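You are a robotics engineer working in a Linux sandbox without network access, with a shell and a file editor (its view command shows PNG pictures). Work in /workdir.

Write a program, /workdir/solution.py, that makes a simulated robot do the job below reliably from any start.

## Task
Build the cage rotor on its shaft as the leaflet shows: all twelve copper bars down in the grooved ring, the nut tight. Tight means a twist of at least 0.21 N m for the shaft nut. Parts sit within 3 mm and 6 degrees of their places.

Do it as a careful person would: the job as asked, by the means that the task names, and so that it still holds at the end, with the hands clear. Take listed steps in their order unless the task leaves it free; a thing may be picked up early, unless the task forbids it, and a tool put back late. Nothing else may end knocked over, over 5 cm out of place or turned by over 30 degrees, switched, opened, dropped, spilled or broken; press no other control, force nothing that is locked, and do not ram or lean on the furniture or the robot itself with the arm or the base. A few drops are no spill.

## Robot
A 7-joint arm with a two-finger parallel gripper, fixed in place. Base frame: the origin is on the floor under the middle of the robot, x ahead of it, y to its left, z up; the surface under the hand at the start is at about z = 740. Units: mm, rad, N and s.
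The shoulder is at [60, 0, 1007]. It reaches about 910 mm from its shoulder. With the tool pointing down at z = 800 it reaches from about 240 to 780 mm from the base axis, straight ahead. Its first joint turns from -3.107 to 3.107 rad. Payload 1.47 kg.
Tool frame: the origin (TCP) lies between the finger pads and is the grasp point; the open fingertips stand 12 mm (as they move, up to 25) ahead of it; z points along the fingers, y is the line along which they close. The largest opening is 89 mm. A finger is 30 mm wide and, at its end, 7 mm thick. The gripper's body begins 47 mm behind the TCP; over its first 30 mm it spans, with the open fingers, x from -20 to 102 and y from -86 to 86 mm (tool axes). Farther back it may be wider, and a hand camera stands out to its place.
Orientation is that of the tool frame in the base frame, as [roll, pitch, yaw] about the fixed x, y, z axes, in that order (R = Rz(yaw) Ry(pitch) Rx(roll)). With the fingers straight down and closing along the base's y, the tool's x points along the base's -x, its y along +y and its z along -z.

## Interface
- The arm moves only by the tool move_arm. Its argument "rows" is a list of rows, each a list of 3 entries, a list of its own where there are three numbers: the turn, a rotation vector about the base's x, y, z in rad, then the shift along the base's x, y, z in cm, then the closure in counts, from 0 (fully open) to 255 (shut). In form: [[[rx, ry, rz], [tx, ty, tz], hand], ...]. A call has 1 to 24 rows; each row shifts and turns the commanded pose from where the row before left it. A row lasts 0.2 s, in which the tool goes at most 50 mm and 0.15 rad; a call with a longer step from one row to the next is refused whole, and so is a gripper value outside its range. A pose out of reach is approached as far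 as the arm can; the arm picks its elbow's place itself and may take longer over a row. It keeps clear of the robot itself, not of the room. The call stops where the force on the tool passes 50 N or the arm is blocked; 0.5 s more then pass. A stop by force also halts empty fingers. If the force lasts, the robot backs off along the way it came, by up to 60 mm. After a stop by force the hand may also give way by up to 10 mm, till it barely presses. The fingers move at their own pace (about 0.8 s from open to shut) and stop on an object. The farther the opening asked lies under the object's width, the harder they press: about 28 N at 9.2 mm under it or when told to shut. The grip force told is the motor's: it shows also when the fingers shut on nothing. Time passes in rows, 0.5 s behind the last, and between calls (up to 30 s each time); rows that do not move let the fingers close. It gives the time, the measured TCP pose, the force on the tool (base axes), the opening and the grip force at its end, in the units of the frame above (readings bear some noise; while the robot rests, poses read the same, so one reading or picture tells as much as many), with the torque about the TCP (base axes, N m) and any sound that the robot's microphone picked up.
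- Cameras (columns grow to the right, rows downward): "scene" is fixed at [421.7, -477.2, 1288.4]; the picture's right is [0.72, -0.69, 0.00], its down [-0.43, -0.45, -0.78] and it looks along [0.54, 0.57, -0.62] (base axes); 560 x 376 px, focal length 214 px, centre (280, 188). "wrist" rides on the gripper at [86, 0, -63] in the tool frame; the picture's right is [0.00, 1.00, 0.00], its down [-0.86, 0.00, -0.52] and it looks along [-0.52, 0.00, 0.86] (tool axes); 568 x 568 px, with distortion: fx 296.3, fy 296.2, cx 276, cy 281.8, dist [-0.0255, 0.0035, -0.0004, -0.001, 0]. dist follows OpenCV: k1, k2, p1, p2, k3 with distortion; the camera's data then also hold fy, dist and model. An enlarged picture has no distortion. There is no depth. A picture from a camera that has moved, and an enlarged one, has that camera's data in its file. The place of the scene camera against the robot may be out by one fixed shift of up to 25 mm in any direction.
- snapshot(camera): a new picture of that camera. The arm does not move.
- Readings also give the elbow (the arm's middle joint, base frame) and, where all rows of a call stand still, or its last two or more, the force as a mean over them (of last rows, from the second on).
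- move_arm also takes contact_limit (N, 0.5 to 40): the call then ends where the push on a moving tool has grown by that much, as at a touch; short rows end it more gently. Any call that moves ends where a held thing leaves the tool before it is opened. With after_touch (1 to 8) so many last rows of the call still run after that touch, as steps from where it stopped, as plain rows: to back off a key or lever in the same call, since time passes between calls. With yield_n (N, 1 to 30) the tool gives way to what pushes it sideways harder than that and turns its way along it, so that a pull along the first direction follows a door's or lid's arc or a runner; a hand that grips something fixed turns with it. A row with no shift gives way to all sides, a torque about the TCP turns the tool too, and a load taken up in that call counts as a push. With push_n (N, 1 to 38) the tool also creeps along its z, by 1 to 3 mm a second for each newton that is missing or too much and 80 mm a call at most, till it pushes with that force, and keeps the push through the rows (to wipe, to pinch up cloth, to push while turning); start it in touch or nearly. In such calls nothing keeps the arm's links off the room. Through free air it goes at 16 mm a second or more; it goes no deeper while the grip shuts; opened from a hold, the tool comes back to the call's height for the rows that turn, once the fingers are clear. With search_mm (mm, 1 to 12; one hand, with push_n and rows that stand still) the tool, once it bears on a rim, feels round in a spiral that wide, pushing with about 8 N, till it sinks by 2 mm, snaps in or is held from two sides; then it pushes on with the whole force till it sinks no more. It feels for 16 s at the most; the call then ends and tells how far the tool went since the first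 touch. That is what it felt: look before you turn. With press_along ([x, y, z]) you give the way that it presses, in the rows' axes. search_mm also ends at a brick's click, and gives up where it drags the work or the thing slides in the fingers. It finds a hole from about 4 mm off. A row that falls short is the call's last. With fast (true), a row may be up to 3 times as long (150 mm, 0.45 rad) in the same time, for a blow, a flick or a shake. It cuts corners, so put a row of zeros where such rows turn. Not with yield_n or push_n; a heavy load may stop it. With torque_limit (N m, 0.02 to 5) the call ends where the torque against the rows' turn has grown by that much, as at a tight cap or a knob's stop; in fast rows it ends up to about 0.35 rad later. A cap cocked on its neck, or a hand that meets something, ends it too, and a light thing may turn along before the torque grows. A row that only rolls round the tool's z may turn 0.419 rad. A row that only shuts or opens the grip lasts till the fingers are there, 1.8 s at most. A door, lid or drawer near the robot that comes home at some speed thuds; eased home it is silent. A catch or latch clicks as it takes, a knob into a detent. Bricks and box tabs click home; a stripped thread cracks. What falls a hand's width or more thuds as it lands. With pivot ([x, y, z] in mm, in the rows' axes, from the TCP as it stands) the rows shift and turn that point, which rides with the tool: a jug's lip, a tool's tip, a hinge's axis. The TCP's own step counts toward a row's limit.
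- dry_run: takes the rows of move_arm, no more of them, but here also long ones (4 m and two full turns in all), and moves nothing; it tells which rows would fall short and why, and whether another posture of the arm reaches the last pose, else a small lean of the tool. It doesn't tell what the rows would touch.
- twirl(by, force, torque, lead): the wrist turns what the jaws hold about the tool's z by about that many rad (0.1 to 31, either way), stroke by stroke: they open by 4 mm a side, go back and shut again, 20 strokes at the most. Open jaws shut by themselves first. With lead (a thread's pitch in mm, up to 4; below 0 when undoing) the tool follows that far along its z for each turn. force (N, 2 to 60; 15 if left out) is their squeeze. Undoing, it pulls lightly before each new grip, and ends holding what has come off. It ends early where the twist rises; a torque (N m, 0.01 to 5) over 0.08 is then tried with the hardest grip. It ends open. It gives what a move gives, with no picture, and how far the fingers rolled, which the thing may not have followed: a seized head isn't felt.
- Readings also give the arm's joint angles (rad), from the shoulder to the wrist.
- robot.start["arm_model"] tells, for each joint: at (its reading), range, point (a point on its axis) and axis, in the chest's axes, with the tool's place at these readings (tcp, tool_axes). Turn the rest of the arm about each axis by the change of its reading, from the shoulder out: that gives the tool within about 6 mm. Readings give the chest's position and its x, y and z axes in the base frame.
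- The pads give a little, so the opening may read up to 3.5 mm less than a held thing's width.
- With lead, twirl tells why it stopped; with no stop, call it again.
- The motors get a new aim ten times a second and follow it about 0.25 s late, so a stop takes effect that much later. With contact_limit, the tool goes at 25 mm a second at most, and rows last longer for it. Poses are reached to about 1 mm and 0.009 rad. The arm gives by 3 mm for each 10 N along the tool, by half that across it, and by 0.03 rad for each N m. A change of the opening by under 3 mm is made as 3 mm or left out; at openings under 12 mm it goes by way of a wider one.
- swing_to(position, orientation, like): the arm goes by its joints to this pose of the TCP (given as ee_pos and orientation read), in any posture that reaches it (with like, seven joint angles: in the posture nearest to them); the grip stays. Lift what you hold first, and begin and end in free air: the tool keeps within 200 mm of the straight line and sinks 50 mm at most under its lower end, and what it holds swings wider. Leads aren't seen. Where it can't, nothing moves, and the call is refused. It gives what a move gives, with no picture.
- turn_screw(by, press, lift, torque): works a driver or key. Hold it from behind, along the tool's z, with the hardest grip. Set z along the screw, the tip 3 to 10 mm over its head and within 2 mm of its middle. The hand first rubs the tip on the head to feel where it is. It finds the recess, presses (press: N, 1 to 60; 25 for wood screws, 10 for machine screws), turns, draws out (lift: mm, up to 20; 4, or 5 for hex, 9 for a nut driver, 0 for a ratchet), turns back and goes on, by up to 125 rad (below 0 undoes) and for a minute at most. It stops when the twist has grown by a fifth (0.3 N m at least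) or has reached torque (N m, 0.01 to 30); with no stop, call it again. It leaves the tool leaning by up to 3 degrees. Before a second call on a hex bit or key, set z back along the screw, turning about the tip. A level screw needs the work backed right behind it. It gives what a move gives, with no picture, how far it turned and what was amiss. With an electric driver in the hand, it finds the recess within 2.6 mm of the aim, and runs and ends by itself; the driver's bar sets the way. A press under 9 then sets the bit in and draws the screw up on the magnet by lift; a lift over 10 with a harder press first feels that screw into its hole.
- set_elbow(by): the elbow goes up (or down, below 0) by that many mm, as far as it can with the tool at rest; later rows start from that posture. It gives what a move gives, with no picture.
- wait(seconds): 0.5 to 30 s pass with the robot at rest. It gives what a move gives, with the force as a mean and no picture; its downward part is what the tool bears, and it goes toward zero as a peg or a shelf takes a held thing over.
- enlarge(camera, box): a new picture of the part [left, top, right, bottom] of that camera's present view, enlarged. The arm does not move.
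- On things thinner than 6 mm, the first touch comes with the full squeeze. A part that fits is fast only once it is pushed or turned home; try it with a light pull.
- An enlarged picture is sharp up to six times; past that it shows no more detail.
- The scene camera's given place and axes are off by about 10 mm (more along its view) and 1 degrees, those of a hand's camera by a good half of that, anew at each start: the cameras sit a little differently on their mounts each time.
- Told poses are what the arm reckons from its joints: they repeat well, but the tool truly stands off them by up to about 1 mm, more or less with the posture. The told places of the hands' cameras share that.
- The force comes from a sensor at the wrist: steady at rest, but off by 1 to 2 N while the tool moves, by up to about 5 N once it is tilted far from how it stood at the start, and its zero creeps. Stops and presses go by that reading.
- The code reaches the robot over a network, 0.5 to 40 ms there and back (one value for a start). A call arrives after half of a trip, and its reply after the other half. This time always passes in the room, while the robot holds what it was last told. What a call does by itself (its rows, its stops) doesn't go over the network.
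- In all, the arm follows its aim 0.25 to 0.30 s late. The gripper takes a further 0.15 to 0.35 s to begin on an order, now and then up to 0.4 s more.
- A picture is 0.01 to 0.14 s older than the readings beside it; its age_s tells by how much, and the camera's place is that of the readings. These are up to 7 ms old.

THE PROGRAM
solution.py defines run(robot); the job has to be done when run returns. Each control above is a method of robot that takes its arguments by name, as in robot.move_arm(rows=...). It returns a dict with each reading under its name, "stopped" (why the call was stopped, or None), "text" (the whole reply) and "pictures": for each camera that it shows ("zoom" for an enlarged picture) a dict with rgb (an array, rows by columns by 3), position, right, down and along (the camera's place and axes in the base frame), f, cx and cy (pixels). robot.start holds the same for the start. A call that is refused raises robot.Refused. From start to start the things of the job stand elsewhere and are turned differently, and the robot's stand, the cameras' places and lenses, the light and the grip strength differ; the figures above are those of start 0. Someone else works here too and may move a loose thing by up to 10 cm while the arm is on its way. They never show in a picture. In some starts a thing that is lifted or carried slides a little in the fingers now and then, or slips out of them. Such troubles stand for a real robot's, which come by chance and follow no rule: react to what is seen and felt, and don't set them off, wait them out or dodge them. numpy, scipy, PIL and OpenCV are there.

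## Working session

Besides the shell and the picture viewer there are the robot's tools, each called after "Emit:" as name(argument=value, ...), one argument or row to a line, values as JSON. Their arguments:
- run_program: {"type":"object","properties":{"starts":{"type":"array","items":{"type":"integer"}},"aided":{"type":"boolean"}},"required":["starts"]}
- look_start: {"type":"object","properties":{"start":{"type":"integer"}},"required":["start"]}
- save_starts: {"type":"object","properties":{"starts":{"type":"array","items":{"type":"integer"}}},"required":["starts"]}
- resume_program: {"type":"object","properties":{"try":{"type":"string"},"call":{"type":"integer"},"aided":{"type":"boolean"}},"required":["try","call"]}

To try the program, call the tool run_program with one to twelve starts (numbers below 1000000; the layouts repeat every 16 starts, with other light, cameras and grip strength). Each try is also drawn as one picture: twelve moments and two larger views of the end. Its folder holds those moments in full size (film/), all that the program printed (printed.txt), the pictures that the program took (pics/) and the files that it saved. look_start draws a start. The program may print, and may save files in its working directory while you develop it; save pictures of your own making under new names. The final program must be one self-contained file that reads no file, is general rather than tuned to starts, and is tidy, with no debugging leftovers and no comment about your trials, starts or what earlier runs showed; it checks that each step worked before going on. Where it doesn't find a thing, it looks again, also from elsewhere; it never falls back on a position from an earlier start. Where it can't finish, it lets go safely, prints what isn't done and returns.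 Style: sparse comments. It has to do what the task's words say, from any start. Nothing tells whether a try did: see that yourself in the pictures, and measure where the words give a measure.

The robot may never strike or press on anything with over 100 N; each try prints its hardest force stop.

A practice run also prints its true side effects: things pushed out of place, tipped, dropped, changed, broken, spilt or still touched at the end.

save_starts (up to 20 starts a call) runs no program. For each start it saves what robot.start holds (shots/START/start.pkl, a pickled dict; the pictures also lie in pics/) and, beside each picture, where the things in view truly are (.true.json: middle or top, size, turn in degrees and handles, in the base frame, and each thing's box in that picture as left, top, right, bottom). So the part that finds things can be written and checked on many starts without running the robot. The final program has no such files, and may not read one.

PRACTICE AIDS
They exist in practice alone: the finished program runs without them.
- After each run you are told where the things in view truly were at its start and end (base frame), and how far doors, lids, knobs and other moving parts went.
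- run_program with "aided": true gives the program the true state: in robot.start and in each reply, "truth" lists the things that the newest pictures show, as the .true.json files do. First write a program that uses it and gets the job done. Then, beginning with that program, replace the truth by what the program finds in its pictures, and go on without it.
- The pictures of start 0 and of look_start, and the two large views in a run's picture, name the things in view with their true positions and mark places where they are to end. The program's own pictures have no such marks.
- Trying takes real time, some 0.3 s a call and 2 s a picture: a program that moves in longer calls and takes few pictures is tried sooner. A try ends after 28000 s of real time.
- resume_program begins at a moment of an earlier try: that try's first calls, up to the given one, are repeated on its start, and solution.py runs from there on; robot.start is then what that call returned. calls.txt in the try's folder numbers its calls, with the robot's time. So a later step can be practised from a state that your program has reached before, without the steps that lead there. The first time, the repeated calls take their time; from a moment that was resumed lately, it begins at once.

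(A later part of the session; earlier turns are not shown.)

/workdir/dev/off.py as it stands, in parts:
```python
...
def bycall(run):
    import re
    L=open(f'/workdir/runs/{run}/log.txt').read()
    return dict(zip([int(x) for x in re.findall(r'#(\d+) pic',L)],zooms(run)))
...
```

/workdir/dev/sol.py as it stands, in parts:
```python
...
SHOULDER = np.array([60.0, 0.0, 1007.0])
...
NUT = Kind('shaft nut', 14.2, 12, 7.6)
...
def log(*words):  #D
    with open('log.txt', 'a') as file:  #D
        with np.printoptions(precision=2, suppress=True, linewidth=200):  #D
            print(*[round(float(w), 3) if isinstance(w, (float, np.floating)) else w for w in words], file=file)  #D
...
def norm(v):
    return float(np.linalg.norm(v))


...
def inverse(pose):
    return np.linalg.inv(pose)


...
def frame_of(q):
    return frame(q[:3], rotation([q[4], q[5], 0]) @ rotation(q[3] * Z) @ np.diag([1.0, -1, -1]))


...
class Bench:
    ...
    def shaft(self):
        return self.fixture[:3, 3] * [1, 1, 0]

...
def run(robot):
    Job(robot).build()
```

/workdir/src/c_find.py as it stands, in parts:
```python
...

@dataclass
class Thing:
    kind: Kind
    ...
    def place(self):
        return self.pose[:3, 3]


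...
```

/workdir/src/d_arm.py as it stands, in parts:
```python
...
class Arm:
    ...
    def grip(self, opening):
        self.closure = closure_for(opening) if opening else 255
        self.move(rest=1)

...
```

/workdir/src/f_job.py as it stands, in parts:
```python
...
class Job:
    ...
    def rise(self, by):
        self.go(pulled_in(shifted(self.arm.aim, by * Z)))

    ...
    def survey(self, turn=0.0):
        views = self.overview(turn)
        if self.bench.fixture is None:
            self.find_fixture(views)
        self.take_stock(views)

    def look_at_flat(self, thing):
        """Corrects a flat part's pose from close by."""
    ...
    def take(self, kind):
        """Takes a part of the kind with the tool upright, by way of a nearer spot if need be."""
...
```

```bash
cd /workdir && cat src/f_job.py src/z_run.py build.py; cat runs/006_start0/log.txt
```

```text
# ---------------------------------------------------------------- the job

BAR_GRIP, BAR_ASIDE = 14.0, 5.0
BAR_SEAT = TABLE + 48


class Lost(Failed):
    """A thing isn't where it was last seen, or has left the hand."""


def ring_grasp(thing, yaw, tilt):
    """The stance that takes a flat ring by its rim, with the pads' lowest corner just off the table."""
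    kind = thing.kind
    tip, gap = finger_tip(2 * kind.radius), 1.0 if tilt else 4.0 if kind is COLLAR else 2.0
    corner = tip * np.sin(tilt) - 15 * np.cos(tilt)
    ahead = corner + min(15 * np.cos(tilt), 0.25 * kind.height / max(np.tan(tilt), 1e-6))
    rise = gap - kind.height / 2 + tip * np.cos(tilt) + 15 * np.sin(tilt)
    return stance(thing.place - ahead * heading(yaw) + rise * Z, yaw, tilt)


class Job:
    def __init__(self, robot):
        self.robot, self.arm, self.bench = robot, Arm(robot), Bench()
        self.held = None
        self.key = self.holes = 0.0

    # ------------------------------------------------------------ moving

    def load(self):
        points = hand_points(self.arm.opening)
        return np.vstack([points, carry(self.held.pose, part_points(self.held.kind))]) if self.held else points

    def check_hold(self):
        if self.held and abs(self.arm.opening - 2 * self.held.kind.radius + 1) > 3.5:
            kind, self.held = self.held.kind, None
            raise Lost(f'the {kind.name} is not in the hand')

    def go(self, *goals, **options):
        done = self.arm.move(*goals, **options)
        self.check_hold()
        return done

    def travel(self, goal):
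        for _ in range(3):
            if self.go(*self.bench.route(self.arm.aim, goal, self.load()), rest=1):
                return
        raise Failed('the arm cannot get there')

    def rise(self, by):
        self.go(pulled_in(shifted(self.arm.aim, by * Z)))

    def holding(self, pose):
        """The stance that puts the held part at the pose."""
        return stance_of(pose @ inverse(self.held.pose))

    # ------------------------------------------------------------ looking

    def overview(self, turn=0.0):
        views = []
        for angle in sorted(np.array([0.38, -0.15, -0.68]) + turn, key=lambda a: a * np.sign(-self.arm.aim[1])):
            goal = stance(np.r_[SHOULDER[:2], 1100] + 380 * heading(angle), angle, 0.62)
            if self.bench.fixture is None:
                self.arm.move(goal, rest=1)
            else:
                self.travel(goal)
            views += [self.arm.picture(box) for box in ((0, 0, 0.58, 0.58), (0.42, 0, 1, 0.58), (0.25, 0.35, 0.75, 0.85))]
        return views

    def find_fixture(self, views):
        found = [entry for view in views for entry in fixtures_in(view)]
        if not found:
            raise Failed('the fixture was not found')
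        pose = max(found, key=lambda entry: entry[0])[1]
        fixture = upright(np.r_[pose[:2, 3], TABLE], bearing(pose[:, 0]))
        shaft, sights = fixture[:3, 3] * [1, 1, 0], []
        side = np.sign(self.arm.aim[3] - azimuth(shaft)) or 1
        for turn, back, up in ((0, 0, 75), (1.3, 30, 60), (2.6, 0, 60), (0, 40, 60), (-1.3, -10, 85), (-2.6, 40, 60)):
            yaw = azimuth(shaft) + side * turn
            self.arm.move(pulled_in(stance(shaft + (SHAFT_TOP + up) * Z + back * heading(yaw), yaw)), rest=1)
            sights.append(self.arm.look([shaft + SHAFT_TOP * Z, shaft + PLATE_TOP * Z], np.array([[30], [75]])))
        self.bench.fixture = calibrate(sights, fixture)
        if self.bench.fixture is None:
            self.arm.mount[:] = 0
            raise Failed('the shaft could not be measured')
        self.key = self.holes = key_bearing(sights, self.bench.fixture)
        log('key at', np.degrees(self.key))  #D

    def take_stock(self, views):
        bench = self.bench
        if bench.leaflet is None:
            bench.leaflet = leaflet_in(views, bench.shaft)
        racks = [entry for view in views for entry in racks_in(view)]
        if racks:
            pose = max(racks, key=lambda entry: entry[0])[1]
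            bench.rack = upright(np.r_[pose[:2, 3], RACK_TOP], wrap(bearing(pose[:, 0]) - np.pi / 2, np.pi) + np.pi / 2)
        bench.loose = []
        things = [thing for view in views for thing in flat_parts(view)]
        bench.loose = distinct([t for t in things if t.score > 0.75 and bench.distance(t.place[None]) > 8])
        log('rack', bench.rack[:3, 3], 'loose', [(t.kind.name[:5], t.place[:2].round(1).tolist(), round(t.score, 2)) for t in bench.loose])  #D

    def survey(self, turn=0.0):
        views = self.overview(turn)
        if self.bench.fixture is None:
            self.find_fixture(views)
        self.take_stock(views)

    def look_at_flat(self, thing):
        """Corrects a flat part's pose from close by."""
        kind = thing.kind
        view = self.arm.look(thing.place, kind.radius + 16)
        seen = fit_flat(view, kind, thing.place, 8)
        if seen.score > 0.7:
            seen = judged(view, kind, refine(view, part_shape(kind), seen.pose, MOVE_TURN, 0.4))
        log('flat', kind.name, seen.place, seen.place - thing.place, seen.score)  #D
        if seen.score < 0.7:
            raise Lost(f'the {kind.name} is not where it was')
        thing.pose = upright(np.r_[seen.place[:2], thing.place[2]], bearing(seen.pose[:, 0]))
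        if kind is PACK:
            thing.pose = with_keyway(view, thing.pose)

    def look_in_hand(self):
        """Corrects the held ring's pose in the hand."""
        kind, shape = self.held.kind, part_shape(self.held.kind)
        view = self.arm.look(carry(self.arm.tool, self.held.place), kind.radius + 8)
        axes, expected = view.tool[:3, :3], view.tool @ self.held.pose
        free = ANY if kind.hole else [0, 1, 2, 3, 4]
        seen = judged(view, kind, refine(view, shape, expected, free, 1.0, axes))
        if seen.score < 0.8:
            twists = grid((0, 9, 1.5), (2, 9, 1.5), (4, 0.4, 0.05)) @ np.kron(np.eye(2), axes).T
            other = refine(view, shape, search(view, shape, expected, twists, 1.0), free, 1.0, axes)
            seen = max(seen, judged(view, kind, other), key=lambda thing: thing.score)
        change = inverse(view.tool) @ seen.pose
        log('in hand', kind.name, seen.score, change[:3, 3], change[:3, 3] - self.held.place, np.degrees(turn_of(change[:3, :3] @ self.held.pose[:3, :3].T)))  #D
        if seen.score > 0.5:
            self.held.pose = change
        return view

    def look_on_shaft(self, kind, seat):
        """The pose of the uppermost ring on the shaft, which belongs on the seat."""
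        wanted = upright(self.bench.shaft + (seat + kind.height / 2) * Z, self.holes)
        view = self.arm.look([wanted[:3, 3], wanted[:3, 3] + 12 * Z], kind.radius + 8)
        shape = on_shaft(part_shape(kind), wanted)
        pose = search(view, shape, nudged(wanted, np.r_[14 * Z, 0, 0, 0]), grid((2, 18, 0.5), (5, 0.06, 0.03)), 0.4)
        seen = judged(view, kind, refine(view, shape, pose, MOVE_TURN if kind.hole else MOVE, 0.5), shape)
        log('on shaft', kind.name, seen.score, seen.place - wanted[:3, 3], np.degrees(wrap(bearing(seen.pose[:, 0]) - self.holes)))  #D
        return seen

    # ------------------------------------------------------------ rings

    def seat_yaw(self, thing, grasp):
        """The tool's yaw at the shaft, counted from its easiest, for a part taken with this grasp."""
        if thing.kind is not PACK:
            return 0.0
        return wrap(grasp[3] + self.key - bearing(thing.pose[:, 0]) - azimuth(self.bench.shaft))

    def choose_grasp(self, thing):
        """The stance and opening with the most room, upright where the arm reaches that far."""
        width, options = 2 * thing.kind.radius, []
        for tilt in np.radians([0, 12, 20, 28, 34, 40, 46, 52]):
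            for turn in np.arange(-2.8, 2.81, 0.14):
                q = ring_grasp(thing, azimuth(thing.place) + turn, tilt)
                if not (reachable(q, 10) and reachable(shifted(q, 30 * Z), 10)):
                    continue
                cost = 0.6 * abs(turn) + 0.4 * abs(self.seat_yaw(thing, q)) + (8 + 4 * tilt if tilt else 0)
                if not tilt and abs(self.seat_yaw(thing, q)) > 2.7:
                    continue
                for slack in (16, 8):
                    room = self.bench.room(q, hand_points(width + slack), thing)
                    options.append((cost + 2 * (slack < 10) + max(0, 8 - room) + 30 * (room < 1), room, q, width + slack))
            if options and min(option[0] for option in options) < 8 + 4 * tilt:
                break
        if not options or min(options, key=lambda option: option[0])[1] < 0:
            raise Failed(f'there is no way to take the {thing.kind.name}')
        log('grasp', thing.kind.name, *min(options, key=lambda option: option[0]))  #D
        return min(options, key=lambda option: option[0])[2:]

    def pick(self, thing):
        grasp, opening = self.choose_grasp(thing)
        self.arm.closure = closure_for(opening)
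        self.travel(pulled_in(shifted(grasp, 90 * Z)))
        self.look_at_flat(thing)
        grasp, opening = self.choose_grasp(thing)
        self.arm.closure = closure_for(opening)
        above = pulled_in(shifted(grasp, 90 * Z))
        if norm((above - self.arm.aim)[3:]) > 0.05 or norm((above - self.arm.aim)[:3]) > 10:
            self.travel(above)
        if not self.go(shifted(grasp, 30 * Z), grasp, step=5, contact_limit=8):
            self.rise(60)
            raise Lost(f'something is in the way of the {thing.kind.name}')
        self.arm.grip(0)
        pose = inverse(frame_of(grasp)) @ thing.pose
        self.bench.loose.remove(thing)
        self.held = Thing(thing.kind, pose)
        self.go(shifted(grasp, 30 * Z), above)
        return grasp

    def let_go(self, slack=10):
        width, self.held = 2 * self.held.kind.radius, None
        self.arm.grip(width + slack)

    def set_down(self):
        """Puts the held ring on a free spot within easy reach."""
        kind, here, spots = self.held.kind, self.arm.aim, []
        lying = frame_of(here) @ self.held.pose
        level = rotation(swing(lying[:3, 2], Z)) @ lying[:3, :3]
        for radius, angle in itertools.product(np.arange(340, 660, 25), np.arange(-0.9, 0.7, 0.06)):
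            place = np.r_[SHOULDER[:2], TABLE + kind.height / 2] + radius * heading(angle)
            room = self.bench.distance(np.array([place, place + 60 * Z]))
            if room > kind.radius + 25 and self.on_table(place):
                spots.append((norm(place[:2] - here[:2]) + 6 * max(0, 110 - room), angle, place))
        for _, angle, place in sorted(spots, key=lambda spot: spot[0]):
            pose = frame(place, rotation((angle - here[3]) * Z) @ level)
            q = self.holding(pose)
            if reachable(q) and self.bench.room(q, hand_points(2 * kind.radius + 10)) > 12:
                break
        else:
            raise Failed('there is no free spot on the table')
        self.travel(shifted(q, 15 * Z))
        self.go(shifted(q, -1.5 * Z), step=2.5, contact_limit=4)
        self.let_go()
        self.bench.loose.append(Thing(kind, pose))
        self.rise(60)
        return self.bench.loose[-1]

    def on_table(self, place):
        offset = place[:2] - self.bench.shaft[:2]
        return offset[0] > -200 and abs(offset[1]) < 400

    def take(self, kind):
        """Takes a part of the kind with the tool upright, by way of a nearer spot if need be."""
        things = [t for t in self.bench.loose if t.kind is kind]
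        if not things:
            raise Lost(f'no {kind.name} was found')
        thing = min(things, key=lambda t: norm(t.place[:2] - self.bench.shaft[:2]) + 2000 * (1 - t.score))
        for _ in range(3):
            if norm(self.pick(thing)[4:]) < 0.01:
                return
            thing = self.set_down()
        raise Failed(f'the {kind.name} cannot be taken from above')

    def over_shaft(self, bottom):
        """The stance that holds the ring level on the shaft's axis, turned to fit, its underside at that height."""
        kind = self.held.kind
        easiest = frame_of(stance([0, 0, 0], azimuth(self.bench.shaft))) @ self.held.pose
        yaw = bearing(easiest[:, 0])
        if kind.hole:
            yaw += wrap(self.holes - yaw, 2 * np.pi if kind is PACK else np.pi / 6)
        return self.holding(upright(self.bench.shaft + (bottom + kind.height / 2) * Z, yaw))

    def thread_on(self, lowest):
        """Lowers the held ring along the shaft till its underside is at that height."""
        self.travel(self.over_shaft(SHAFT_TOP + 14))
        self.look_in_hand()
        self.go(self.over_shaft(SHAFT_TOP + 5))
        goal = self.over_shaft(lowest)
        for _ in range(4):
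            if self.go(goal, step=4, contact_limit=6, rest=2):
                return
            log('TOUCH at', lowest + self.arm.aim[2] - goal[2], self.arm.force)  #D
            if self.arm.aim[2] < goal[2] + 2:
                return
            self.rise(3)
        raise Failed('stuck')

    def mount_ring(self, kind, seat):
        self.take(kind)
        palm = self.held.place[2] + kind.height / 2 + 47
        tips = self.held.place[2] + kind.height / 2 - finger_tip(2 * kind.radius)
        self.thread_on(max(seat + 0.5, SHAFT_TOP + 3 - palm, self.bench.rotor_top + 1.5 - tips))
        self.let_go()
        self.go(np.r_[self.arm.aim[:2], SHAFT_TOP + 40, self.arm.aim[3:]], rest=1)
        seen = self.look_on_shaft(kind, seat)
        self.bench.rotor_top = max(self.bench.rotor_top, seat + kind.height)
        return seen

    # ------------------------------------------------------------ bars

    def hole(self, index):
        return self.bench.shaft + HOLE_CIRCLE * heading(self.holes + HOLE_ANGLES[index])

    def hole_yaw(self, index):
        easiest = azimuth(self.bench.shaft)
        return easiest + np.clip(wrap(self.holes + HOLE_ANGLES[index] - easiest), -2.8, 2.8)

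    def take_bar(self, index, yaw):
        top = self.bench.rack_hole(index) + 50 * Z
        grasp = stance(top + BAR_ASIDE * heading(yaw) + (finger_tip(6) - BAR_GRIP) * Z, yaw)
        grasp[3] = np.clip(grasp[3], azimuth(top) - 2.8, azimuth(top) + 2.8)
        self.arm.closure = closure_for(18)
        self.travel(shifted(grasp, 35 * Z))
        view = self.arm.look([top, top - 50 * Z], 10)
        shape = lambda eye: [flanks(3, 0, 34, eye, count=20), circle(3, 35.8, count=24)]
        pose = search(view, shape, upright(top - 37 * Z), grid((0, 6, 0.5), (1, 6, 0.5)), 0.4)
        pose = refine(view, shape, pose, SLIDE, 0.5)
        log('bar', index, pose[:3, 3] + 37 * Z - top, support(view, shape, pose))  #D
        grasp = shifted(grasp, pose[:3, 3] + 37 * Z - top)
        self.go(shifted(grasp, 20 * Z), grasp, step=5, contact_limit=6)
        self.arm.grip(0)
        self.held = Thing(BAR, inverse(frame_of(grasp)) @ pose)
        self.bench.stock.discard(index)
        self.go(shifted(grasp, 40 * Z))

    def bar_over(self, index, bottom):
        easiest = frame_of(stance([0, 0, 0], self.hole_yaw(index))) @ self.held.pose
        return self.holding(upright(self.hole(index) + (bottom + 37) * Z, bearing(easiest[:, 0])))

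    def insert_bar(self, index):
        self.travel(self.bar_over(index, STACK_TOP + 25))
        view = self.arm.look(carry(self.arm.tool @ self.held.pose, [37 * Z, -45 * Z]), 8)
        expected = view.tool @ self.held.pose
        pose = refine(view, bar_shape, expected, [0, 1, 2, 3, 4], 1.0, view.tool[:3, :3])
        change = inverse(view.tool) @ pose
        log('bar in hand', support(view, bar_shape, pose), carry(change, -37 * Z) - carry(self.held.pose, -37 * Z), carry(change, 37 * Z) - carry(self.held.pose, 37 * Z))  #D
        self.go(self.bar_over(index, STACK_TOP + 6))
        goal = self.bar_over(index, BAR_SEAT + BAR_GRIP + 2.5)
        for _ in range(3):
            if self.go(goal, step=4, contact_limit=5, rest=2):
                break
            log('TOUCH at', BAR_SEAT + BAR_GRIP + 2.5 + self.arm.aim[2] - goal[2], self.arm.force)  #D
            self.rise(2)
        self.let_go(8)
        self.go(np.r_[self.arm.aim[:2], SHAFT_TOP + 40, self.arm.aim[3:]], rest=1)
        self.arm.look(self.bench.shaft + STACK_TOP * Z, 40)

    def build(self):
        self.arm.home()
        self.survey()
        self.mount_ring(GROOVED, CHUCK_TOP)
        for count in range(4):
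            seen = self.mount_ring(PACK, SHOULDER_TOP + count * PACK.height)
        self.holes = bearing(seen.pose[:, 0])
        self.bench.rotor_top = BAR_SEAT + BAR.height
        for index in sorted(range(12), key=self.hole_yaw):
            self.take_bar(min(self.bench.stock), self.hole_yaw(index))
            self.insert_bar(index)
        self.bench.rotor_top = STACK_TOP
        self.mount_ring(DRILLED, STACK_TOP)
        self.mount_ring(COLLAR, STACK_TOP)
        self.take(NUT)
        self.travel(self.over_shaft(SHAFT_TOP + 14))
        self.look_in_hand()
        self.go(self.over_shaft(SHAFT_TOP + 5))
        self.go(self.over_shaft(THREAD_TOP - 5), step=2, contact_limit=4)
        self.held = None
        for _ in range(4):
            reply = self.robot.twirl(by=31, force=20, torque=0.3, lead=THREAD_PITCH)
            self.arm.calls += 1  #D
            log(reply['text'], reply.keys())  #D
            self.arm.settle(reply)
        self.rise(50)
        self.arm.look(self.bench.shaft + (STACK_TOP + 15) * Z, 40)


def run(robot):
    Job(robot).build()
import sys, glob, re
final = '--final' in sys.argv
files = sorted(glob.glob('/workdir/src/[a-y]_*.py'))
extra = [a for a in sys.argv[1:] if a.endswith('.py')]
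text = ''.join(open(f).read() for f in files + (extra or ['/workdir/src/z_run.py']))
if final:
    text = ''.join(l for l in text.splitlines(True) if not l.rstrip().endswith('#D'))
open('/workdir/solution.py', 'w').write(text)
if not final: open('/workdir/dev/sol.py', 'w').write(text)
compile(text, 'solution.py', 'exec')
  #2 t6 mv [ 355.48 -238.94 1100.     -0.68   -0.39   -0.48] err [-0.28 -0.16  0.1 ] F [-0.3  0.5  0.7] op 88.8 0.0 
  #3 pic true-aim [ 0.49 -0.33  0.38 -0.12 -0.66  0.05]
  #4 pic true-aim [ 0.58 -0.36  0.38 -0.1  -0.68  0.05]
  #5 pic true-aim [ 0.57 -0.27  0.38 -0.1  -0.69  0.06]
  #6 t8 mv [ 435.73  -56.79 1100.     -0.15   -0.09   -0.61] err [-0.63  0.99 -0.4 ] F [-0.8  0.3  0.8] op 88.8 0.1 
  #7 pic true-aim [ 0.32  0.94 -0.22 -0.07 -0.34 -0.35]
  #8 pic true-aim [ 0.35  0.88 -0.03 -0.09 -0.32 -0.38]
  #9 pic true-aim [ 0.28  0.71  0.06 -0.12 -0.31 -0.4 ]
  #10 t10 mv [ 412.89  140.95 1100.      0.38    0.23   -0.58] err [-0.19  0.95 -0.3 ] F [-0.5  0.5  0.6] op 88.8 0.1 
  #11 pic true-aim [ 0.72  1.07  0.21  0.07 -0.13 -0.36]
  #12 pic true-aim [ 0.74  1.01  0.2   0.06 -0.1  -0.38]
  #13 pic true-aim [ 0.74  0.85  0.2   0.03 -0.08 -0.38]
  #14 t16 mv [673.96 -72.66 967.    -0.12  -0.     0.  ] err [-0.36  0.86 -0.5 ] F [-0.1  0.2  0. ] op 88.8 0.1 
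  #15 pic true-aim [ 0.49  0.75 -0.77  0.03 -0.34 -0.38]
  #16 t19 mv [685.32 -44.89 952.     1.18   0.     0.  ] err [-0.02  0.99 -0.7 ] F [ 0.   0.1 -0.2] op 88.8 0.0 
  #17 pic true-aim [ 0.68  1.58 -0.87 -0.26 -0.03 -0.58]
  #18 t21 mv [673.96 -72.66 952.     2.48   0.     0.  ] err [-0.46  0.56 -0.6 ] F [-0.2  0.2  0.2] op 88.8 0.0 
  #19 pic true-aim [-0.39  1.03 -0.5   0.2   0.38 -0.3 ]
  #20 t26 mv [713.68 -77.36 952.    -0.12   0.     0.  ] err [-0.18  0.16 -0.9 ] F [-0.2  0.2 -0.1] op 88.8 0.0 
  #21 pic true-aim [ 0.51 -0.11 -0.94 -0.36 -0.02 -0.39]
  #22 t28 mv [672.43 -62.77 977.    -1.42   0.     0.  ] err [-0.43 -0.43 -0.5 ] F [-0.1  0.   0.1] op 88.8 0.0 
  #23 pic true-aim [-0.01 -0.96 -0.38 -0.47 -0.3  -0.08]
  #24 t31 mv [637.49 -89.11 952.    -2.72   0.     0.  ] err [-0.59  0.01 -0.7 ] F [0.  0.2 0. ] op 88.8 0.1 
  #25 pic true-aim [-0.65 -0.01 -0.55  0.09  0.29 -0.08]
sight [675.51 -73.65 737.41] [0.81 1.   1.   1.   1.  ]
sight [669.95 -78.56 737.97] [0.91 0.97 1.   0.97 1.  ]
sight [672.57 -85.41 738.07] [1.   1.   1.   0.98 0.97]
sight [675.33 -74.13 737.66] [0.97 1.   1.   0.98 1.  ]
sight [681.97 -77.92 737.37] [0.94 1.   1.   1.   0.83]
sight [679.36 -85.08 738.04] [1.   1.   1.   0.98 0.98]
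mount [ 3.96  3.08 -1.73] [0.94 0.54 0.97] fixture [675.61 -80.06 740.  ] 3.138 rms [0.27, 0.35, 0.26, 0.33, 0.31, 0.43]
key [0.66 0.48 0.3  0.23 0.18 0.17 0.16 0.09 0.08 0.03 0.02 0.01]
key at -180.0
leaflet 1.0 [925.22 -16.38 740.  ] 0.1
rack [ 635.6 -293.9  770. ] loose [('groov', [660.9, 48.6], 1.0), ('drill', [541.4, -25.0], 1.0), ('lamin', [701.1, 236.3], 0.96), ('lamin', [567.2, 150.8], 0.96), ('lamin', [850.1, 275.0], 0.96), ('lamin', [837.4, -75.0], 0.96), ('shaft', [737.2, -321.8], 1.0), ('space', [680.7, -560.7], 0.99)]
grasp grooved ring 0.0 12.584 [660.86  48.59 763.2    0.08   0.    -0.  ] 74
  #26 t54 mv [660.86  48.59 853.2    0.08   0.     0.  ] err [ 0.34  0.41 -0.9 ] F [-0.1  0.1  0.2] op 74.1 0.0 
  #27 pic true-aim [ 1.24  0.37 -1.05 -0.17 -0.51 -0.21]
flat grooved ring [659.61  48.41 745.48] [-1.25 -0.18  0.48] 0.971
grasp grooved ring 0.0 12.402 [659.61  48.41 763.2    0.08   0.    -0.  ] 74
  #28 t59 mv [659.61  48.41 763.2    0.08   0.     0.  ] err [-0.31  0.59 -0.3 ] F [-0.2  0.2  0.1] op 74.1 0.0 
  #29 t60 mv [659.61  48.41 763.2    0.08   0.     0.  ] err [-0.01  0.39 -0.4 ] F [0.  0.2 0.1] op 57.6 27.6  mean force: [-0.31, -0.09, 0.34]
  #30 t62 mv [659.61  48.41 853.2    0.08   0.     0.  ] err [-1.21  0.49 -0.8 ] F [-0.2  0.1 -1.2] op 57.6 27.2 
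  #31 t64 mv [675.61 -80.06 929.2   -0.13   0.     0.  ] err [-0.41  0.56 -0.2 ] F [-0.3  0.1 -1. ] op 57.6 27.8 
  #32 pic true-aim [ 0.38  0.61 -0.46  0.2  -0.45 -0.6 ]
in hand grooved ring 0.984 [-0.53 -0.06 16.7 ] [-0.53 -0.06 -1.5 ] [ 0.34 -0.08  0.01]
  #33 t64 mv [676.12 -80.08 918.7   -0.13  -0.01  -0.  ] err [-0.22  0.18 -0.3 ] F [-0.3  0.  -1. ] op 57.6 28.2 
  #34 t69 mv [676.12 -80.08 846.51  -0.13  -0.01  -0.  ] err [-0.32  0.58 -0.51] F [-0.1  0.2 -1. ] op 57.6 27.3  mean force: [-0.17, 0.13, -0.93]
  #35 t70 mv [676.12 -80.08 846.51  -0.13  -0.01  -0.  ] err [-0.22  0.68 -0.41] F [-0.3  0.1 -0.1] op 68.4 0.0  mean force: [-0.25, 0.08, -0.41]
  #36 t72 mv [676.12 -80.08 932.    -0.13  -0.01  -0.  ] err [-0.52  0.68  0.4 ] F [-0.3  0.1  0. ] op 68.4 0.0 
  #37 pic true-aim [ 0.58  0.64  0.36  0.2  -0.47 -0.55]
on shaft grooved ring 0.931 [-0.22 -0.26 -0.33] 3.438
grasp lamination pack 10.61 39.781 [834.65 -74.75 766.05  -0.1   -0.03  -0.35] 74
  #38 t74 mv [834.65 -74.75 856.05  -0.1   -0.03  -0.35] err [-0.85  0.25 -1.45] F [-0.8  0.3 -0.1] op 74.4 0.1 
  #39 pic true-aim [ 0.    0.65 -1.26 -0.07 -0.61 -0.4 ]
flat lamination pack [837.68 -73.48 747.81] [0.28 1.53 0.81] 0.958
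   keyway [0.29 0.94 0.98 1.  ]
grasp lamination pack 10.068 40.024 [834.92 -73.22 766.05  -0.09  -0.03  -0.35] 74
  #40 t79 mv [834.92 -73.22 766.05  -0.09  -0.03  -0.35] err [-0.62  0.02  1.75] F [-1.9  0.4  3. ] op 74.7 1.0 
  #41 t80 mv [834.92 -73.22 766.05  -0.09  -0.03  -0.35] err [-1.02  0.12  1.95] F [-2.1  0.3  5.1] op 2.1 0.0 stopped in row 1: the force on the tool passed its limit at 50 N (the readings are from after the stop); the commanded pose is now the measured one mean force: [-3.46, 1.38, 5.38] stops so far: 1, the hardest at 50 N stopped in row 1: the force on the tool passed its limit at 50 N (the readings are from after the stop); the commanded pose is now the measured one
```

```bash
cd /workdir && ls runs/006_start0 runs/006_start0/film && cat runs/006_start0/printed.txt | tail -20 && tail -8 runs/006_start0/calls.txt | cut -c1-300; cat dev/off.py dev/m.py
```

```text
runs/006_start0:
calls.txt
film
film.png
log.txt
pics
printed.txt
solution.py

runs/006_start0/film:
00_0s.png
01_6s.png
02_16s.png
03_16s.png
04_21s.png
05_28s.png
06_54s.png
07_60s.png
08_69s.png
09_69s.png
10_79s.png
11_80s.png
  File "<frozen runpy>", line 203, in _run_module_as_main
  File "<frozen runpy>", line 88, in _run_code
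  File "solution.py", line 1179, in run
    Job(robot).build()
    ~~~~~~~~~~~~~~~~^^
  File "solution.py", line 1154, in build
    seen = self.mount_ring(PACK, SHOULDER_TOP + count * PACK.height)
  File "solution.py", line 1090, in mount_ring
    self.take(kind)
    ~~~~~~~~~^^^^^^
  File "solution.py", line 1060, in take
    if norm(self.pick(thing)[4:]) < 0.01:
            ~~~~~~~~~^^^^^^^
  File "solution.py", line 1016, in pick
    self.bench.loose.remove(thing)
    ~~~~~~~~~~~~~~~~~~~~~~~^^^^^^^
  File "<string>", line 13, in __eq__
ValueError: The truth value of an array with more than one element is ambiguous. Use a.any() or a.all()
34 69.2 s move_arm
35 70.3 s move_arm
36 71.7 s move_arm
37 71.7 s enlarge
38 73.8 s move_arm
39 73.8 s enlarge
40 78.9 s move_arm
41 80.1 s move_arm
import json, glob, time, sys, numpy as np, cv2
import sol
from sol import *
np.set_printoptions(precision=2,suppress=True,linewidth=200)
sol.log=lambda *w: print(*[round(float(x),3) if isinstance(x,(float,np.floating)) else x for x in w])
def pic(f):
    c=json.load(open(f[:-4]+'.json')); c['rgb']=cv2.imread(f)[...,::-1]; return c
def zooms(run): return sorted(glob.glob(f'/workdir/runs/{run}/pics/*zoom.png'),key=lambda f:int(f.split('/')[-1].split('_')[0]))
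def bycall(run):
    import re
    L=open(f'/workdir/runs/{run}/log.txt').read()
    return dict(zip([int(x) for x in re.findall(r'#(\d+) pic',L)],zooms(run)))
def mount_of(run):
    import re
    l=[l for l in open(f'/workdir/runs/{run}/log.txt') if l.startswith('mount')][-1]
    v=[np.array(x.split(),float) for x in re.findall(r'\[([^\]]*)\]',l)[:3]]
    return np.r_[v[0],v[1]/100],v[2]
def overlay(view,items,s=1):
    im=cv2.resize(np.ascontiguousarray(view.rgb[...,::-1]).astype(np.uint8),None,fx=s,fy=s,interpolation=cv2.INTER_CUBIC)
    for shape,pose in items:
        for c in curves_at(view,shape,pose):
            for u in view.project(placed(c,pose)[0]): cv2.circle(im,tuple(int(x) for x in np.clip(((u+0.5)*s-0.5)*16,-1e5,1e5)),10,(0,255,0),-1,cv2.LINE_AA,4)
    return im
import sys, cv2, numpy as np, glob
# montage: m.py out cols size files...
out, cols, size = sys.argv[1], int(sys.argv[2]), int(sys.argv[3])
ims=[]
for f in sys.argv[4:]:
    x=cv2.imread(f); s=size/max(x.shape[:2]); x=cv2.resize(x,None,fx=s,fy=s,interpolation=cv2.INTER_AREA if s<1 else cv2.INTER_CUBIC)
    y=np.zeros((size,size,3),np.uint8); y[:x.shape[0],:x.shape[1]]=x[:size,:size]
    cv2.putText(y,f.split('/')[-1][:-4],(3,14),0,0.5,(0,255,255),1); ims.append(y)
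while len(ims)%cols: ims.append(np.zeros_like(ims[0]))
cv2.imwrite(out,np.vstack([np.hstack(ims[i:i+cols]) for i in range(0,len(ims),cols)]))
```

```bash
cd /workdir && python3 dev/m.py v/a.png 2 640 runs/006_start0/film/09_69s.png runs/006_start0/film/10_79s.png runs/006_start0/film/11_80s.png $(ls runs/006_start0/pics/*zoom.png | tail -1)
```

```text
(no output)
```

View /workdir/v/a.png

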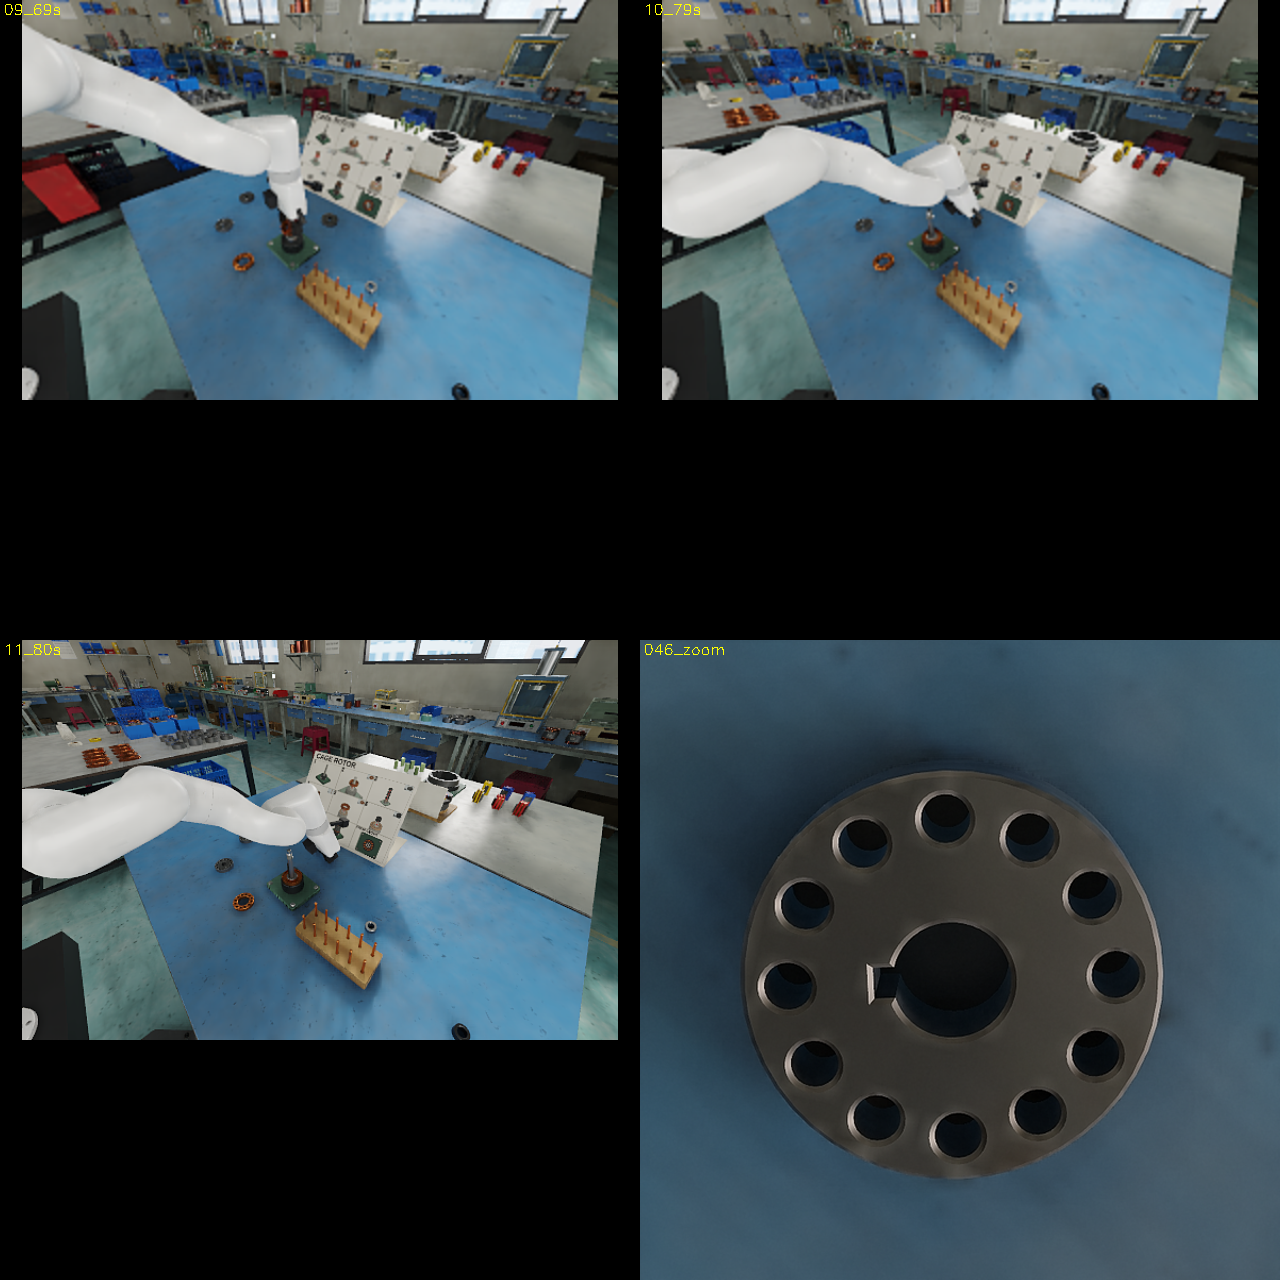

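```bash
cd /workdir && python3 -c "
import cv2,numpy as np
o=[]
for n in ('09_69s','10_79s','11_80s'):
    x=cv2.imread(f'runs/006_start0/film/{n}.png'); print(x.shape)
    h,w=x.shape[:2]; c=x[int(h*.4):int(h*.68),int(w*.42):int(w*.62)]
    o.append(cv2.resize(c,(420,400),interpolation=cv2.INTER_CUBIC))
cv2.imwrite('v/a.png',np.hstack(o))"
```

```text
(400, 640, 3)
(400, 640, 3)
(400, 640, 3)
```

View /workdir/v/a.png

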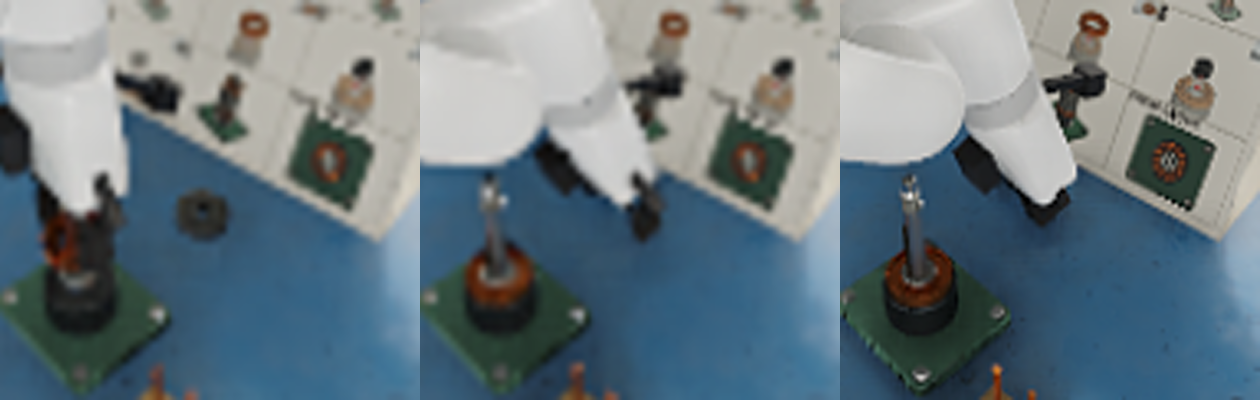

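```bash
cd /workdir && python3 - <<'E'
import re
p='src/c_find.py'; s=open(p).read()
s=s.replace("@dataclass\nclass Thing","@dataclass(eq=False)\nclass Thing"); open(p,'w').write(s)
p='src/f_job.py'; s=open(p).read()
s=s.replace("""        self.arm.grip(0)
        pose = inverse(frame_of(grasp)) @ thing.pose
""","""        before = thing.place.copy()
        try:
            self.look_at_flat(thing)
        except Lost:
            self.rise(60)
            raise
        self.arm.grip(2 * thing.kind.radius - 11)
        pose = inverse(frame_of(grasp)) @ thing.pose
""")
s=s.replace("""        thing = min(things, key=lambda t: norm(t.place[:2] - self.bench.shaft[:2]) + 2000 * (1 - t.score))
""","""        thing = min(things, key=lambda t: norm(t.place[:2] - SHOULDER[:2]) + 2000 * (1 - t.score))
""")
s=s.replace("""    def mount_ring(self, kind, seat):
        self.take(kind)
""","""    def fetch(self, kind):
        for _ in range(3):
            try:
                return self.take(kind)
            except Lost as e:
                log('LOST', e)
                self.survey()

    def mount_ring(self, kind, seat):
        self.fetch(kind)
""").replace("        self.take(NUT)","        self.fetch(NUT)")
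open(p,'w').write(s)
E
python3 build.py
```

```text
(no output)
```

Emit:
run_program(
  starts=[0],
)

```text
start 0: the program crashed; ended at 129 s after 74 calls; force stops 0; side effects: cage pack2 is still touched; picture: runs/007_start0/film.png
truly, at the start (base frame, mm): grooved end ring middle [659.0, 48.0, 745.0], turned -156.0 degrees; lamination pack middle [847.0, 275.0, 747.0], turned -41.0 degrees; lamination pack middle [567.0, 151.0, 747.0], turned -30.0 degrees; lamination pack middle [698.0, 235.0, 747.0], turned -113.0 degrees; lamination pack middle [837.0, -74.0, 747.0], turned 176.0 degrees; copper bar middle [603.0, -218.0, 783.0], turned -82.0 degrees; copper bar middle [608.0, -249.0, 783.0], turned -82.0 degrees; copper bar middle [612.0, -281.0, 783.0], turned -82.0 degrees; copper bar middle [616.0, -313.0, 783.0], turned -82.0 degrees; copper bar middle [621.0, -345.0, 783.0], turned -82.0 degrees; copper bar middle [625.0, -376.0, 783.0], turned -82.0 degrees; copper bar middle [647.0, -212.0, 783.0], turned -82.0 degrees; copper bar middle [651.0, -244.0, 783.0], turned -82.0 degrees; copper bar middle [656.0, -275.0, 783.0], turned -82.0 degrees; copper bar middle [660.0, -307.0, 783.0], turned -82.0 degrees; copper bar middle [664.0, -339.0, 783.0], turned -82.0 degrees
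truly, at the end (base frame, mm): grooved end ring middle [675.0, -80.0, 789.0], turned -169.0 degrees; lamination pack middle [675.0, -80.0, 801.0], turned -90.0 degrees; lamination pack middle [676.0, -81.0, 888.0], turned -180.0 degrees; lamination pack middle [837.0, -74.0, 747.0], turned 176.0 degrees; copper bar middle [603.0, -218.0, 783.0], turned -82.0 degrees; copper bar middle [608.0, -249.0, 783.0], turned -82.0 degrees; copper bar middle [612.0, -281.0, 783.0], turned -82.0 degrees; copper bar middle [616.0, -313.0, 783.0], turned -82.0 degrees; copper bar middle [621.0, -345.0, 783.0], turned -82.0 degrees; copper bar middle [625.0, -376.0, 783.0], turned -82.0 degrees; copper bar middle [647.0, -212.0, 783.0], turned -82.0 degrees; copper bar middle [651.0, -244.0, 783.0], turned -82.0 degrees; copper bar middle [656.0, -275.0, 783.0], turned -82.0 degrees; copper bar middle [660.0, -307.0, 783.0], turned -82.0 degrees; copper bar middle [664.0, -339.0, 783.0], turned -82.0 degrees; copper bar middle [668.0, -370.0, 783.0], turned -82.0 degrees
Traceback (most recent call last):
  File "solution.py", line 1193, in run
    Job(robot).build()
    ~~~~~~~~~~~~~~~~^^
  File "solution.py", line 1168, in build
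    seen = self.mount_ring(PACK, SHOULDER_TOP + count * PACK.height)
  File "solution.py", line 1107, in mount_ring
    self.thread_on(max(seat + 0.5, SHAFT_TOP + 3 - palm, self.bench.rotor_top + 1.5 - tips))
    ~~~~~~~~~~~~~~^^^^^^^^^^^^^^^^^^^^^^^^^^^^^^^^^^^^^^^^^^^^^^^^^^^^^^^^^^^^^^^^^^^^^^^^^^
  File "solution.py", line 1093, in thread_on
    raise Failed('stuck')
<run_path>.Failed: stuck
```

```bash
cd /workdir; sed -n '/^key at/,$p' runs/007_start0/log.txt | cut -c1-230
```

```text
key at -180.0
leaflet 1.0 [928.34 -48.25 740.  ] 0.1
rack [ 635.78 -293.65  770.  ] loose [('groov', [660.6, 48.5], 1.0), ('drill', [541.3, -25.3], 1.0), ('lamin', [850.0, 275.3], 0.97), ('lamin', [568.2, 151.4], 0.96), ('lamin', [838.3, -75.0], 0.96), ('lamin', [700.5, 236.0], 0.94
grasp grooved ring 0.0 12.563 [660.63  48.5  763.2    0.08   0.    -0.  ] 74
  #26 t59 mv [660.63  48.5  853.2    0.08   0.     0.  ] err [ 0.07  0.6  -0.8 ] F [-0.3  0.2  0.1] op 74.1 0.0 
  #27 pic true-aim [ 0.96  0.54 -0.91 -0.49 -0.35 -0.85]
flat grooved ring [659.66  48.45 745.6 ] [-0.98 -0.05  0.6 ] 0.956
grasp grooved ring 0.0 12.505 [659.66  48.45 763.2    0.08   0.    -0.  ] 74
  #28 t64 mv [659.66  48.45 763.2    0.08   0.     0.  ] err [ 0.24  0.25 -0.2 ] F [ 0.2 -0.1  0.4] op 74.1 0.0 
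  #29 pic true-aim [ 1.17  0.37 -0.06 -0.55 -0.31 -0.91]
flat grooved ring [659.53  48.27 746.11] [-0.12 -0.17  1.11] 0.974
  #30 t65 mv [659.66  48.45 763.2    0.08   0.     0.  ] err [ 0.14 -0.05 -0.2 ] F [-0.4 -0.6  0.3] op 57.9 27.8  mean force: [-0.3, -0.21, 0.18]
  #31 t67 mv [659.66  48.45 853.2    0.08   0.     0.  ] err [-0.46  0.05 -0.1 ] F [-0.2  0.1 -1.3] op 57.9 28.0 
  #32 t69 mv [675.69 -79.94 929.2   -0.13   0.     0.  ] err [-0.09  0.24 -0.4 ] F [-0.2  0.2 -1.1] op 57.9 27.3 
  #33 pic true-aim [ 0.86  0.37 -0.51  0.25  0.18 -0.86]
in hand grooved ring 0.958 [-1.15 -0.07 16.85] [-1.01 -0.24 -1.35] [ 0.14 -0.57  0.01]
  #34 t70 mv [676.5  -80.24 918.86  -0.13  -0.    -0.01] err [-0.2   0.54  0.34] F [-0.1  0.1 -1.1] op 57.9 27.9 
  #35 t74 mv [676.5  -80.24 846.66  -0.13  -0.    -0.01] err [-0.6   0.74 -0.46] F [-0.2  0.2 -1.1] op 57.9 27.9  mean force: [-0.16, 0.13, -1.12]
  #36 t75 mv [676.5  -80.24 846.66  -0.13  -0.    -0.01] err [-0.5   0.74 -0.16] F [-0.2  0.2  0. ] op 68.4 0.1  mean force: [-0.2, 0.17, -0.41]
  #37 t77 mv [676.5  -80.24 932.    -0.13  -0.    -0.01] err [-0.5   0.44  0.1 ] F [-0.5  0.2 -0.1] op 68.4 0.1 
  #38 pic true-aim [ 0.61  0.48 -0.08  0.25 -0.04 -0.61]
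on shaft grooved ring 0.961 [-0.24  0.22 -0.64] 3.438
grasp lamination pack 1.118 61.312 [568.17 151.41 763.2    0.43   0.    -0.  ] 74
  #39 t79 mv [568.17 151.41 853.2    0.43   0.     0.  ] err [-0.97  0.49 -0.7 ] F [-0.1  0.1  0. ] op 74.4 0.0 
  #40 pic true-aim [-0.22  0.64 -0.59 -0.06  0.29 -0.61]
flat lamination pack [566.88 150.72 747.83] [-1.29 -0.69  0.83] 0.944
   keyway [0.39 0.99 0.99 1.  ]
grasp lamination pack 0.252 61.849 [566.88 150.72 763.2    0.29   0.    -0.  ] 74
  #41 t81 mv [566.88 150.72 853.2    0.29   0.     0.  ] err [0.02 0.18 0.  ] F [-0.2  0.1  0.2] op 74.4 0.1 
  #42 t85 mv [566.88 150.72 763.2    0.29   0.     0.  ] err [-0.68  0.38  0.1 ] F [-0.2  0.2  0.1] op 74.4 0.0 
  #43 pic true-aim [-0.31  0.67  0.12  0.1   0.28 -0.62]
flat lamination pack [566.7  150.77 748.12] [-0.18  0.05  1.12] 0.942
   keyway [0.28 0.99 0.99 1.  ]
  #44 t87 mv [566.88 150.72 763.2    0.29   0.     0.  ] err [-0.68  0.18  0.7 ] F [ 0.7 -0.9  0.4] op 57.9 27.5  mean force: [-0.02, -0.49, 0.39]
  #45 t88 mv [566.88 150.72 853.2    0.29   0.     0.  ] err [-0.68  0.48  0.  ] F [-0.4  0.2 -1.9] op 57.9 27.3 
  #46 t92 mv [675.58 -80.26 929.2   -0.76   0.     0.  ] err [-0.58 -0.14  0.2 ] F [ 0.   0.1 -1.8] op 57.9 27.9 
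  #47 pic true-aim [ 0.27 -0.4   0.11 -0.41 -0.4  -0.57]
in hand lamination pack 0.944 [-0.29 -0.06 15.71] [-0.14  0.04 -0.49] [ 0.01 -0.53  0.01]
  #48 t92 mv [675.6  -80.23 919.71  -0.76  -0.01  -0.01] err [-0.7   0.23  0.39] F [-0.1  0.3 -1.9] op 57.9 27.1 
  #49 t95 mv [675.6  -80.23 847.51  -0.76  -0.01  -0.01] err [-0.7   0.43 38.89] F [-0.5  0.3 -2.1] op 57.9 28.2 stopped in row 11: the force on the tool changed by as much as was asked; the commanded pose now lies on the row's li
TOUCH at 863.69 [-0.5  0.3 -2.1]
  #50 t96 mv [674.9  -79.8  889.4   -0.76  -0.01  -0.01] err [ 0.   0.2 -0.1] F [ 0.   0.2 -2.1] op 57.9 27.7 
  #51 t99 mv [675.6  -80.23 847.51  -0.76  -0.01  -0.01] err [-0.8   0.33  5.69] F [-1.5  1.1 -1.7] op 57.9 28.2 stopped in row 12: the force on the tool changed by as much as was asked; the commanded pose now lies on the row's li
TOUCH at 830.49 [-1.5  1.1 -1.7]
  #52 t100 mv [674.8  -79.9  856.2   -0.75  -0.01  -0.  ] err [-0.1  0.2 -0.3] F [-0.3  0.5 -2.3] op 57.9 28.1 
  #53 t101 mv [675.6  -80.23 847.51  -0.76  -0.01  -0.01] err [-0.8   0.53 -0.21] F [-2.4  1.6 -1.3] op 57.9 28.3  mean force: [-2.96, 1.33, -1.38]
  #54 t102 mv [675.6  -80.23 847.51  -0.76  -0.01  -0.01] err [0.   0.23 0.09] F [-0.1  0.2  0. ] op 68.4 0.1  mean force: [-0.7, 0.46, -0.36]
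  #55 t103 mv [675.6  -80.23 932.    -0.76  -0.01  -0.01] err [-0.5   0.23  0.8 ] F [-0.1  0.2  0.3] op 68.4 0.1 
  #56 pic true-aim [ 0.31 -0.22  0.6  -0.16 -0.09 -0.25]
on shaft lamination pack 1.0 [ 0.08 -0.14  0.39] 0.296
grasp lamination pack 1.138 60.114 [700.47 236.03 763.2    0.49   0.    -0.  ] 74
  #57 t107 mv [700.47 236.03 853.2    0.49   0.     0.  ] err [ 0.13  0.27 -1.  ] F [-0.1  0.2  0. ] op 74.4 0.0 
  #58 pic true-aim [ 0.89  0.24 -1.24  0.08 -0.32 -0.35]
flat lamination pack [698.34 235.14 747.67] [-2.13 -0.89  0.67] 0.958
   keyway [0.57 0.96 0.97 1.02]
grasp lamination pack 0.356 61.596 [698.34 235.14 763.2    0.35   0.    -0.  ] 74
  #59 t108 mv [698.34 235.14 853.2    0.35   0.     0.  ] err [ 0.86 -0.04 -0.3 ] F [0.1 0.2 0.2] op 74.4 0.1 
  #60 t113 mv [698.34 235.14 763.2    0.35   0.     0.  ] err [ 0.46 -0.14 -1.  ] F [0.1 0.5 0.2] op 74.4 0.1 
  #61 pic true-aim [ 1.69  0.2  -0.86  0.16 -0.36 -0.33]
flat lamination pack [698.68 235.61 748.17] [0.34 0.47 1.17] 0.944
   keyway [0.49 0.54 0.97 1.  ]
  #62 t114 mv [698.34 235.14 763.2    0.35   0.     0.  ] err [ 0.66  0.46 -0.5 ] F [-0.5  1.2  0.3] op 57.9 28.4  mean force: [-0.34, 0.77, 0.2]
  #63 t116 mv [698.34 235.14 853.2    0.35   0.     0.  ] err [-0.24 -0.84 -1.7 ] F [-0.4  0.1 -2.7] op 57.9 28.5 
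  #64 t119 mv [674.97 -79.96 929.2   -0.81   0.     0.  ] err [ 0.53 -0.34 -0.6 ] F [-0.1  0.3 -2. ] op 57.9 27.5 
  #65 pic true-aim [ 1.32 -0.49 -0.42 -0.14 -0.11 -0.24]
in hand lamination pack 0.951 [-1.6  -0.07 14.63] [-2.08  0.26 -1.56] [ 0.17 -0.18  0.13]
  #66 t120 mv [676.59 -81.22 918.64  -0.81  -0.    -0.  ] err [ 0.11 -0.18 -0.34] F [ 0.1 -0.1 -1.9] op 57.9 27.4 
  #67 t122 mv [676.59 -81.22 846.44  -0.81  -0.    -0.  ] err [-0.09  0.32 55.76] F [ 0.1  0.1 -2.1] op 57.9 27.6 stopped in row 7: the force on the tool changed by as much as was asked; the commanded pose now lies on the row's li
TOUCH at 880.56 [ 0.1  0.1 -2.1]
  #68 t123 mv [676.5  -80.9  905.2   -0.81  -0.01  -0.  ] err [ 0.8 -1.1  0. ] F [-0.1  0.2 -2. ] op 57.9 27.5 
  #69 t124 mv [676.59 -81.22 846.44  -0.81  -0.    -0.  ] err [-0.29 -0.28 54.66] F [-0.3  0.1 -2.3] op 57.9 27.7 stopped in row 4: the force on the tool changed by as much as was asked; the commanded pose now lies on the row's li
TOUCH at 879.46 [-0.3  0.1 -2.3]
  #70 t125 mv [676.3  -81.5  904.1   -0.81  -0.01  -0.  ] err [ 0.9 -0.5  0.8] F [ 0.1  0.4 -2.2] op 57.9 28.1 
  #71 t126 mv [676.59 -81.22 846.44  -0.81  -0.    -0.  ] err [ 0.01 -0.18 54.46] F [-0.6  0.4 -2.1] op 57.9 27.7 stopped in row 3: the force on the tool changed by as much as was asked; the commanded pose now lies on the row's li
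TOUCH at 879.26 [-0.6  0.4 -2.1]
  #72 t127 mv [676.6  -81.4  903.9   -0.81  -0.01  -0.  ] err [ 0.4  0.  -0.1] F [-0.1  0.2 -2.2] op 57.9 28.3 
  #73 t128 mv [676.59 -81.22 846.44  -0.81  -0.    -0.  ] err [ 0.01 -0.08 54.66] F [-0.1  0.2 -2.2] op 57.9 28.0 stopped in row 3: the force on the tool changed by as much as was asked; the commanded pose now lies on the row's li
TOUCH at 879.46 [-0.1  0.2 -2.2]
  #74 t129 mv [676.6  -81.3  904.1   -0.81  -0.01  -0.  ] err [ 0.  -0.1 -0.7] F [ 0.   0.2 -2.2] op 57.9 27.3 
```

```bash
cd /workdir && cat > dev/k.py <<'E'
from off import *
b=bycall('007_start0')
print(b)
E
cd dev && python3 - <<'E'
from off import *
import subprocess
b=bycall('007_start0')
subprocess.run(['python3','m.py','../v/a.png','3','440']+[b[i] for i in (43,47,56,58,61,65)])
E
```

```text
(no output)
```

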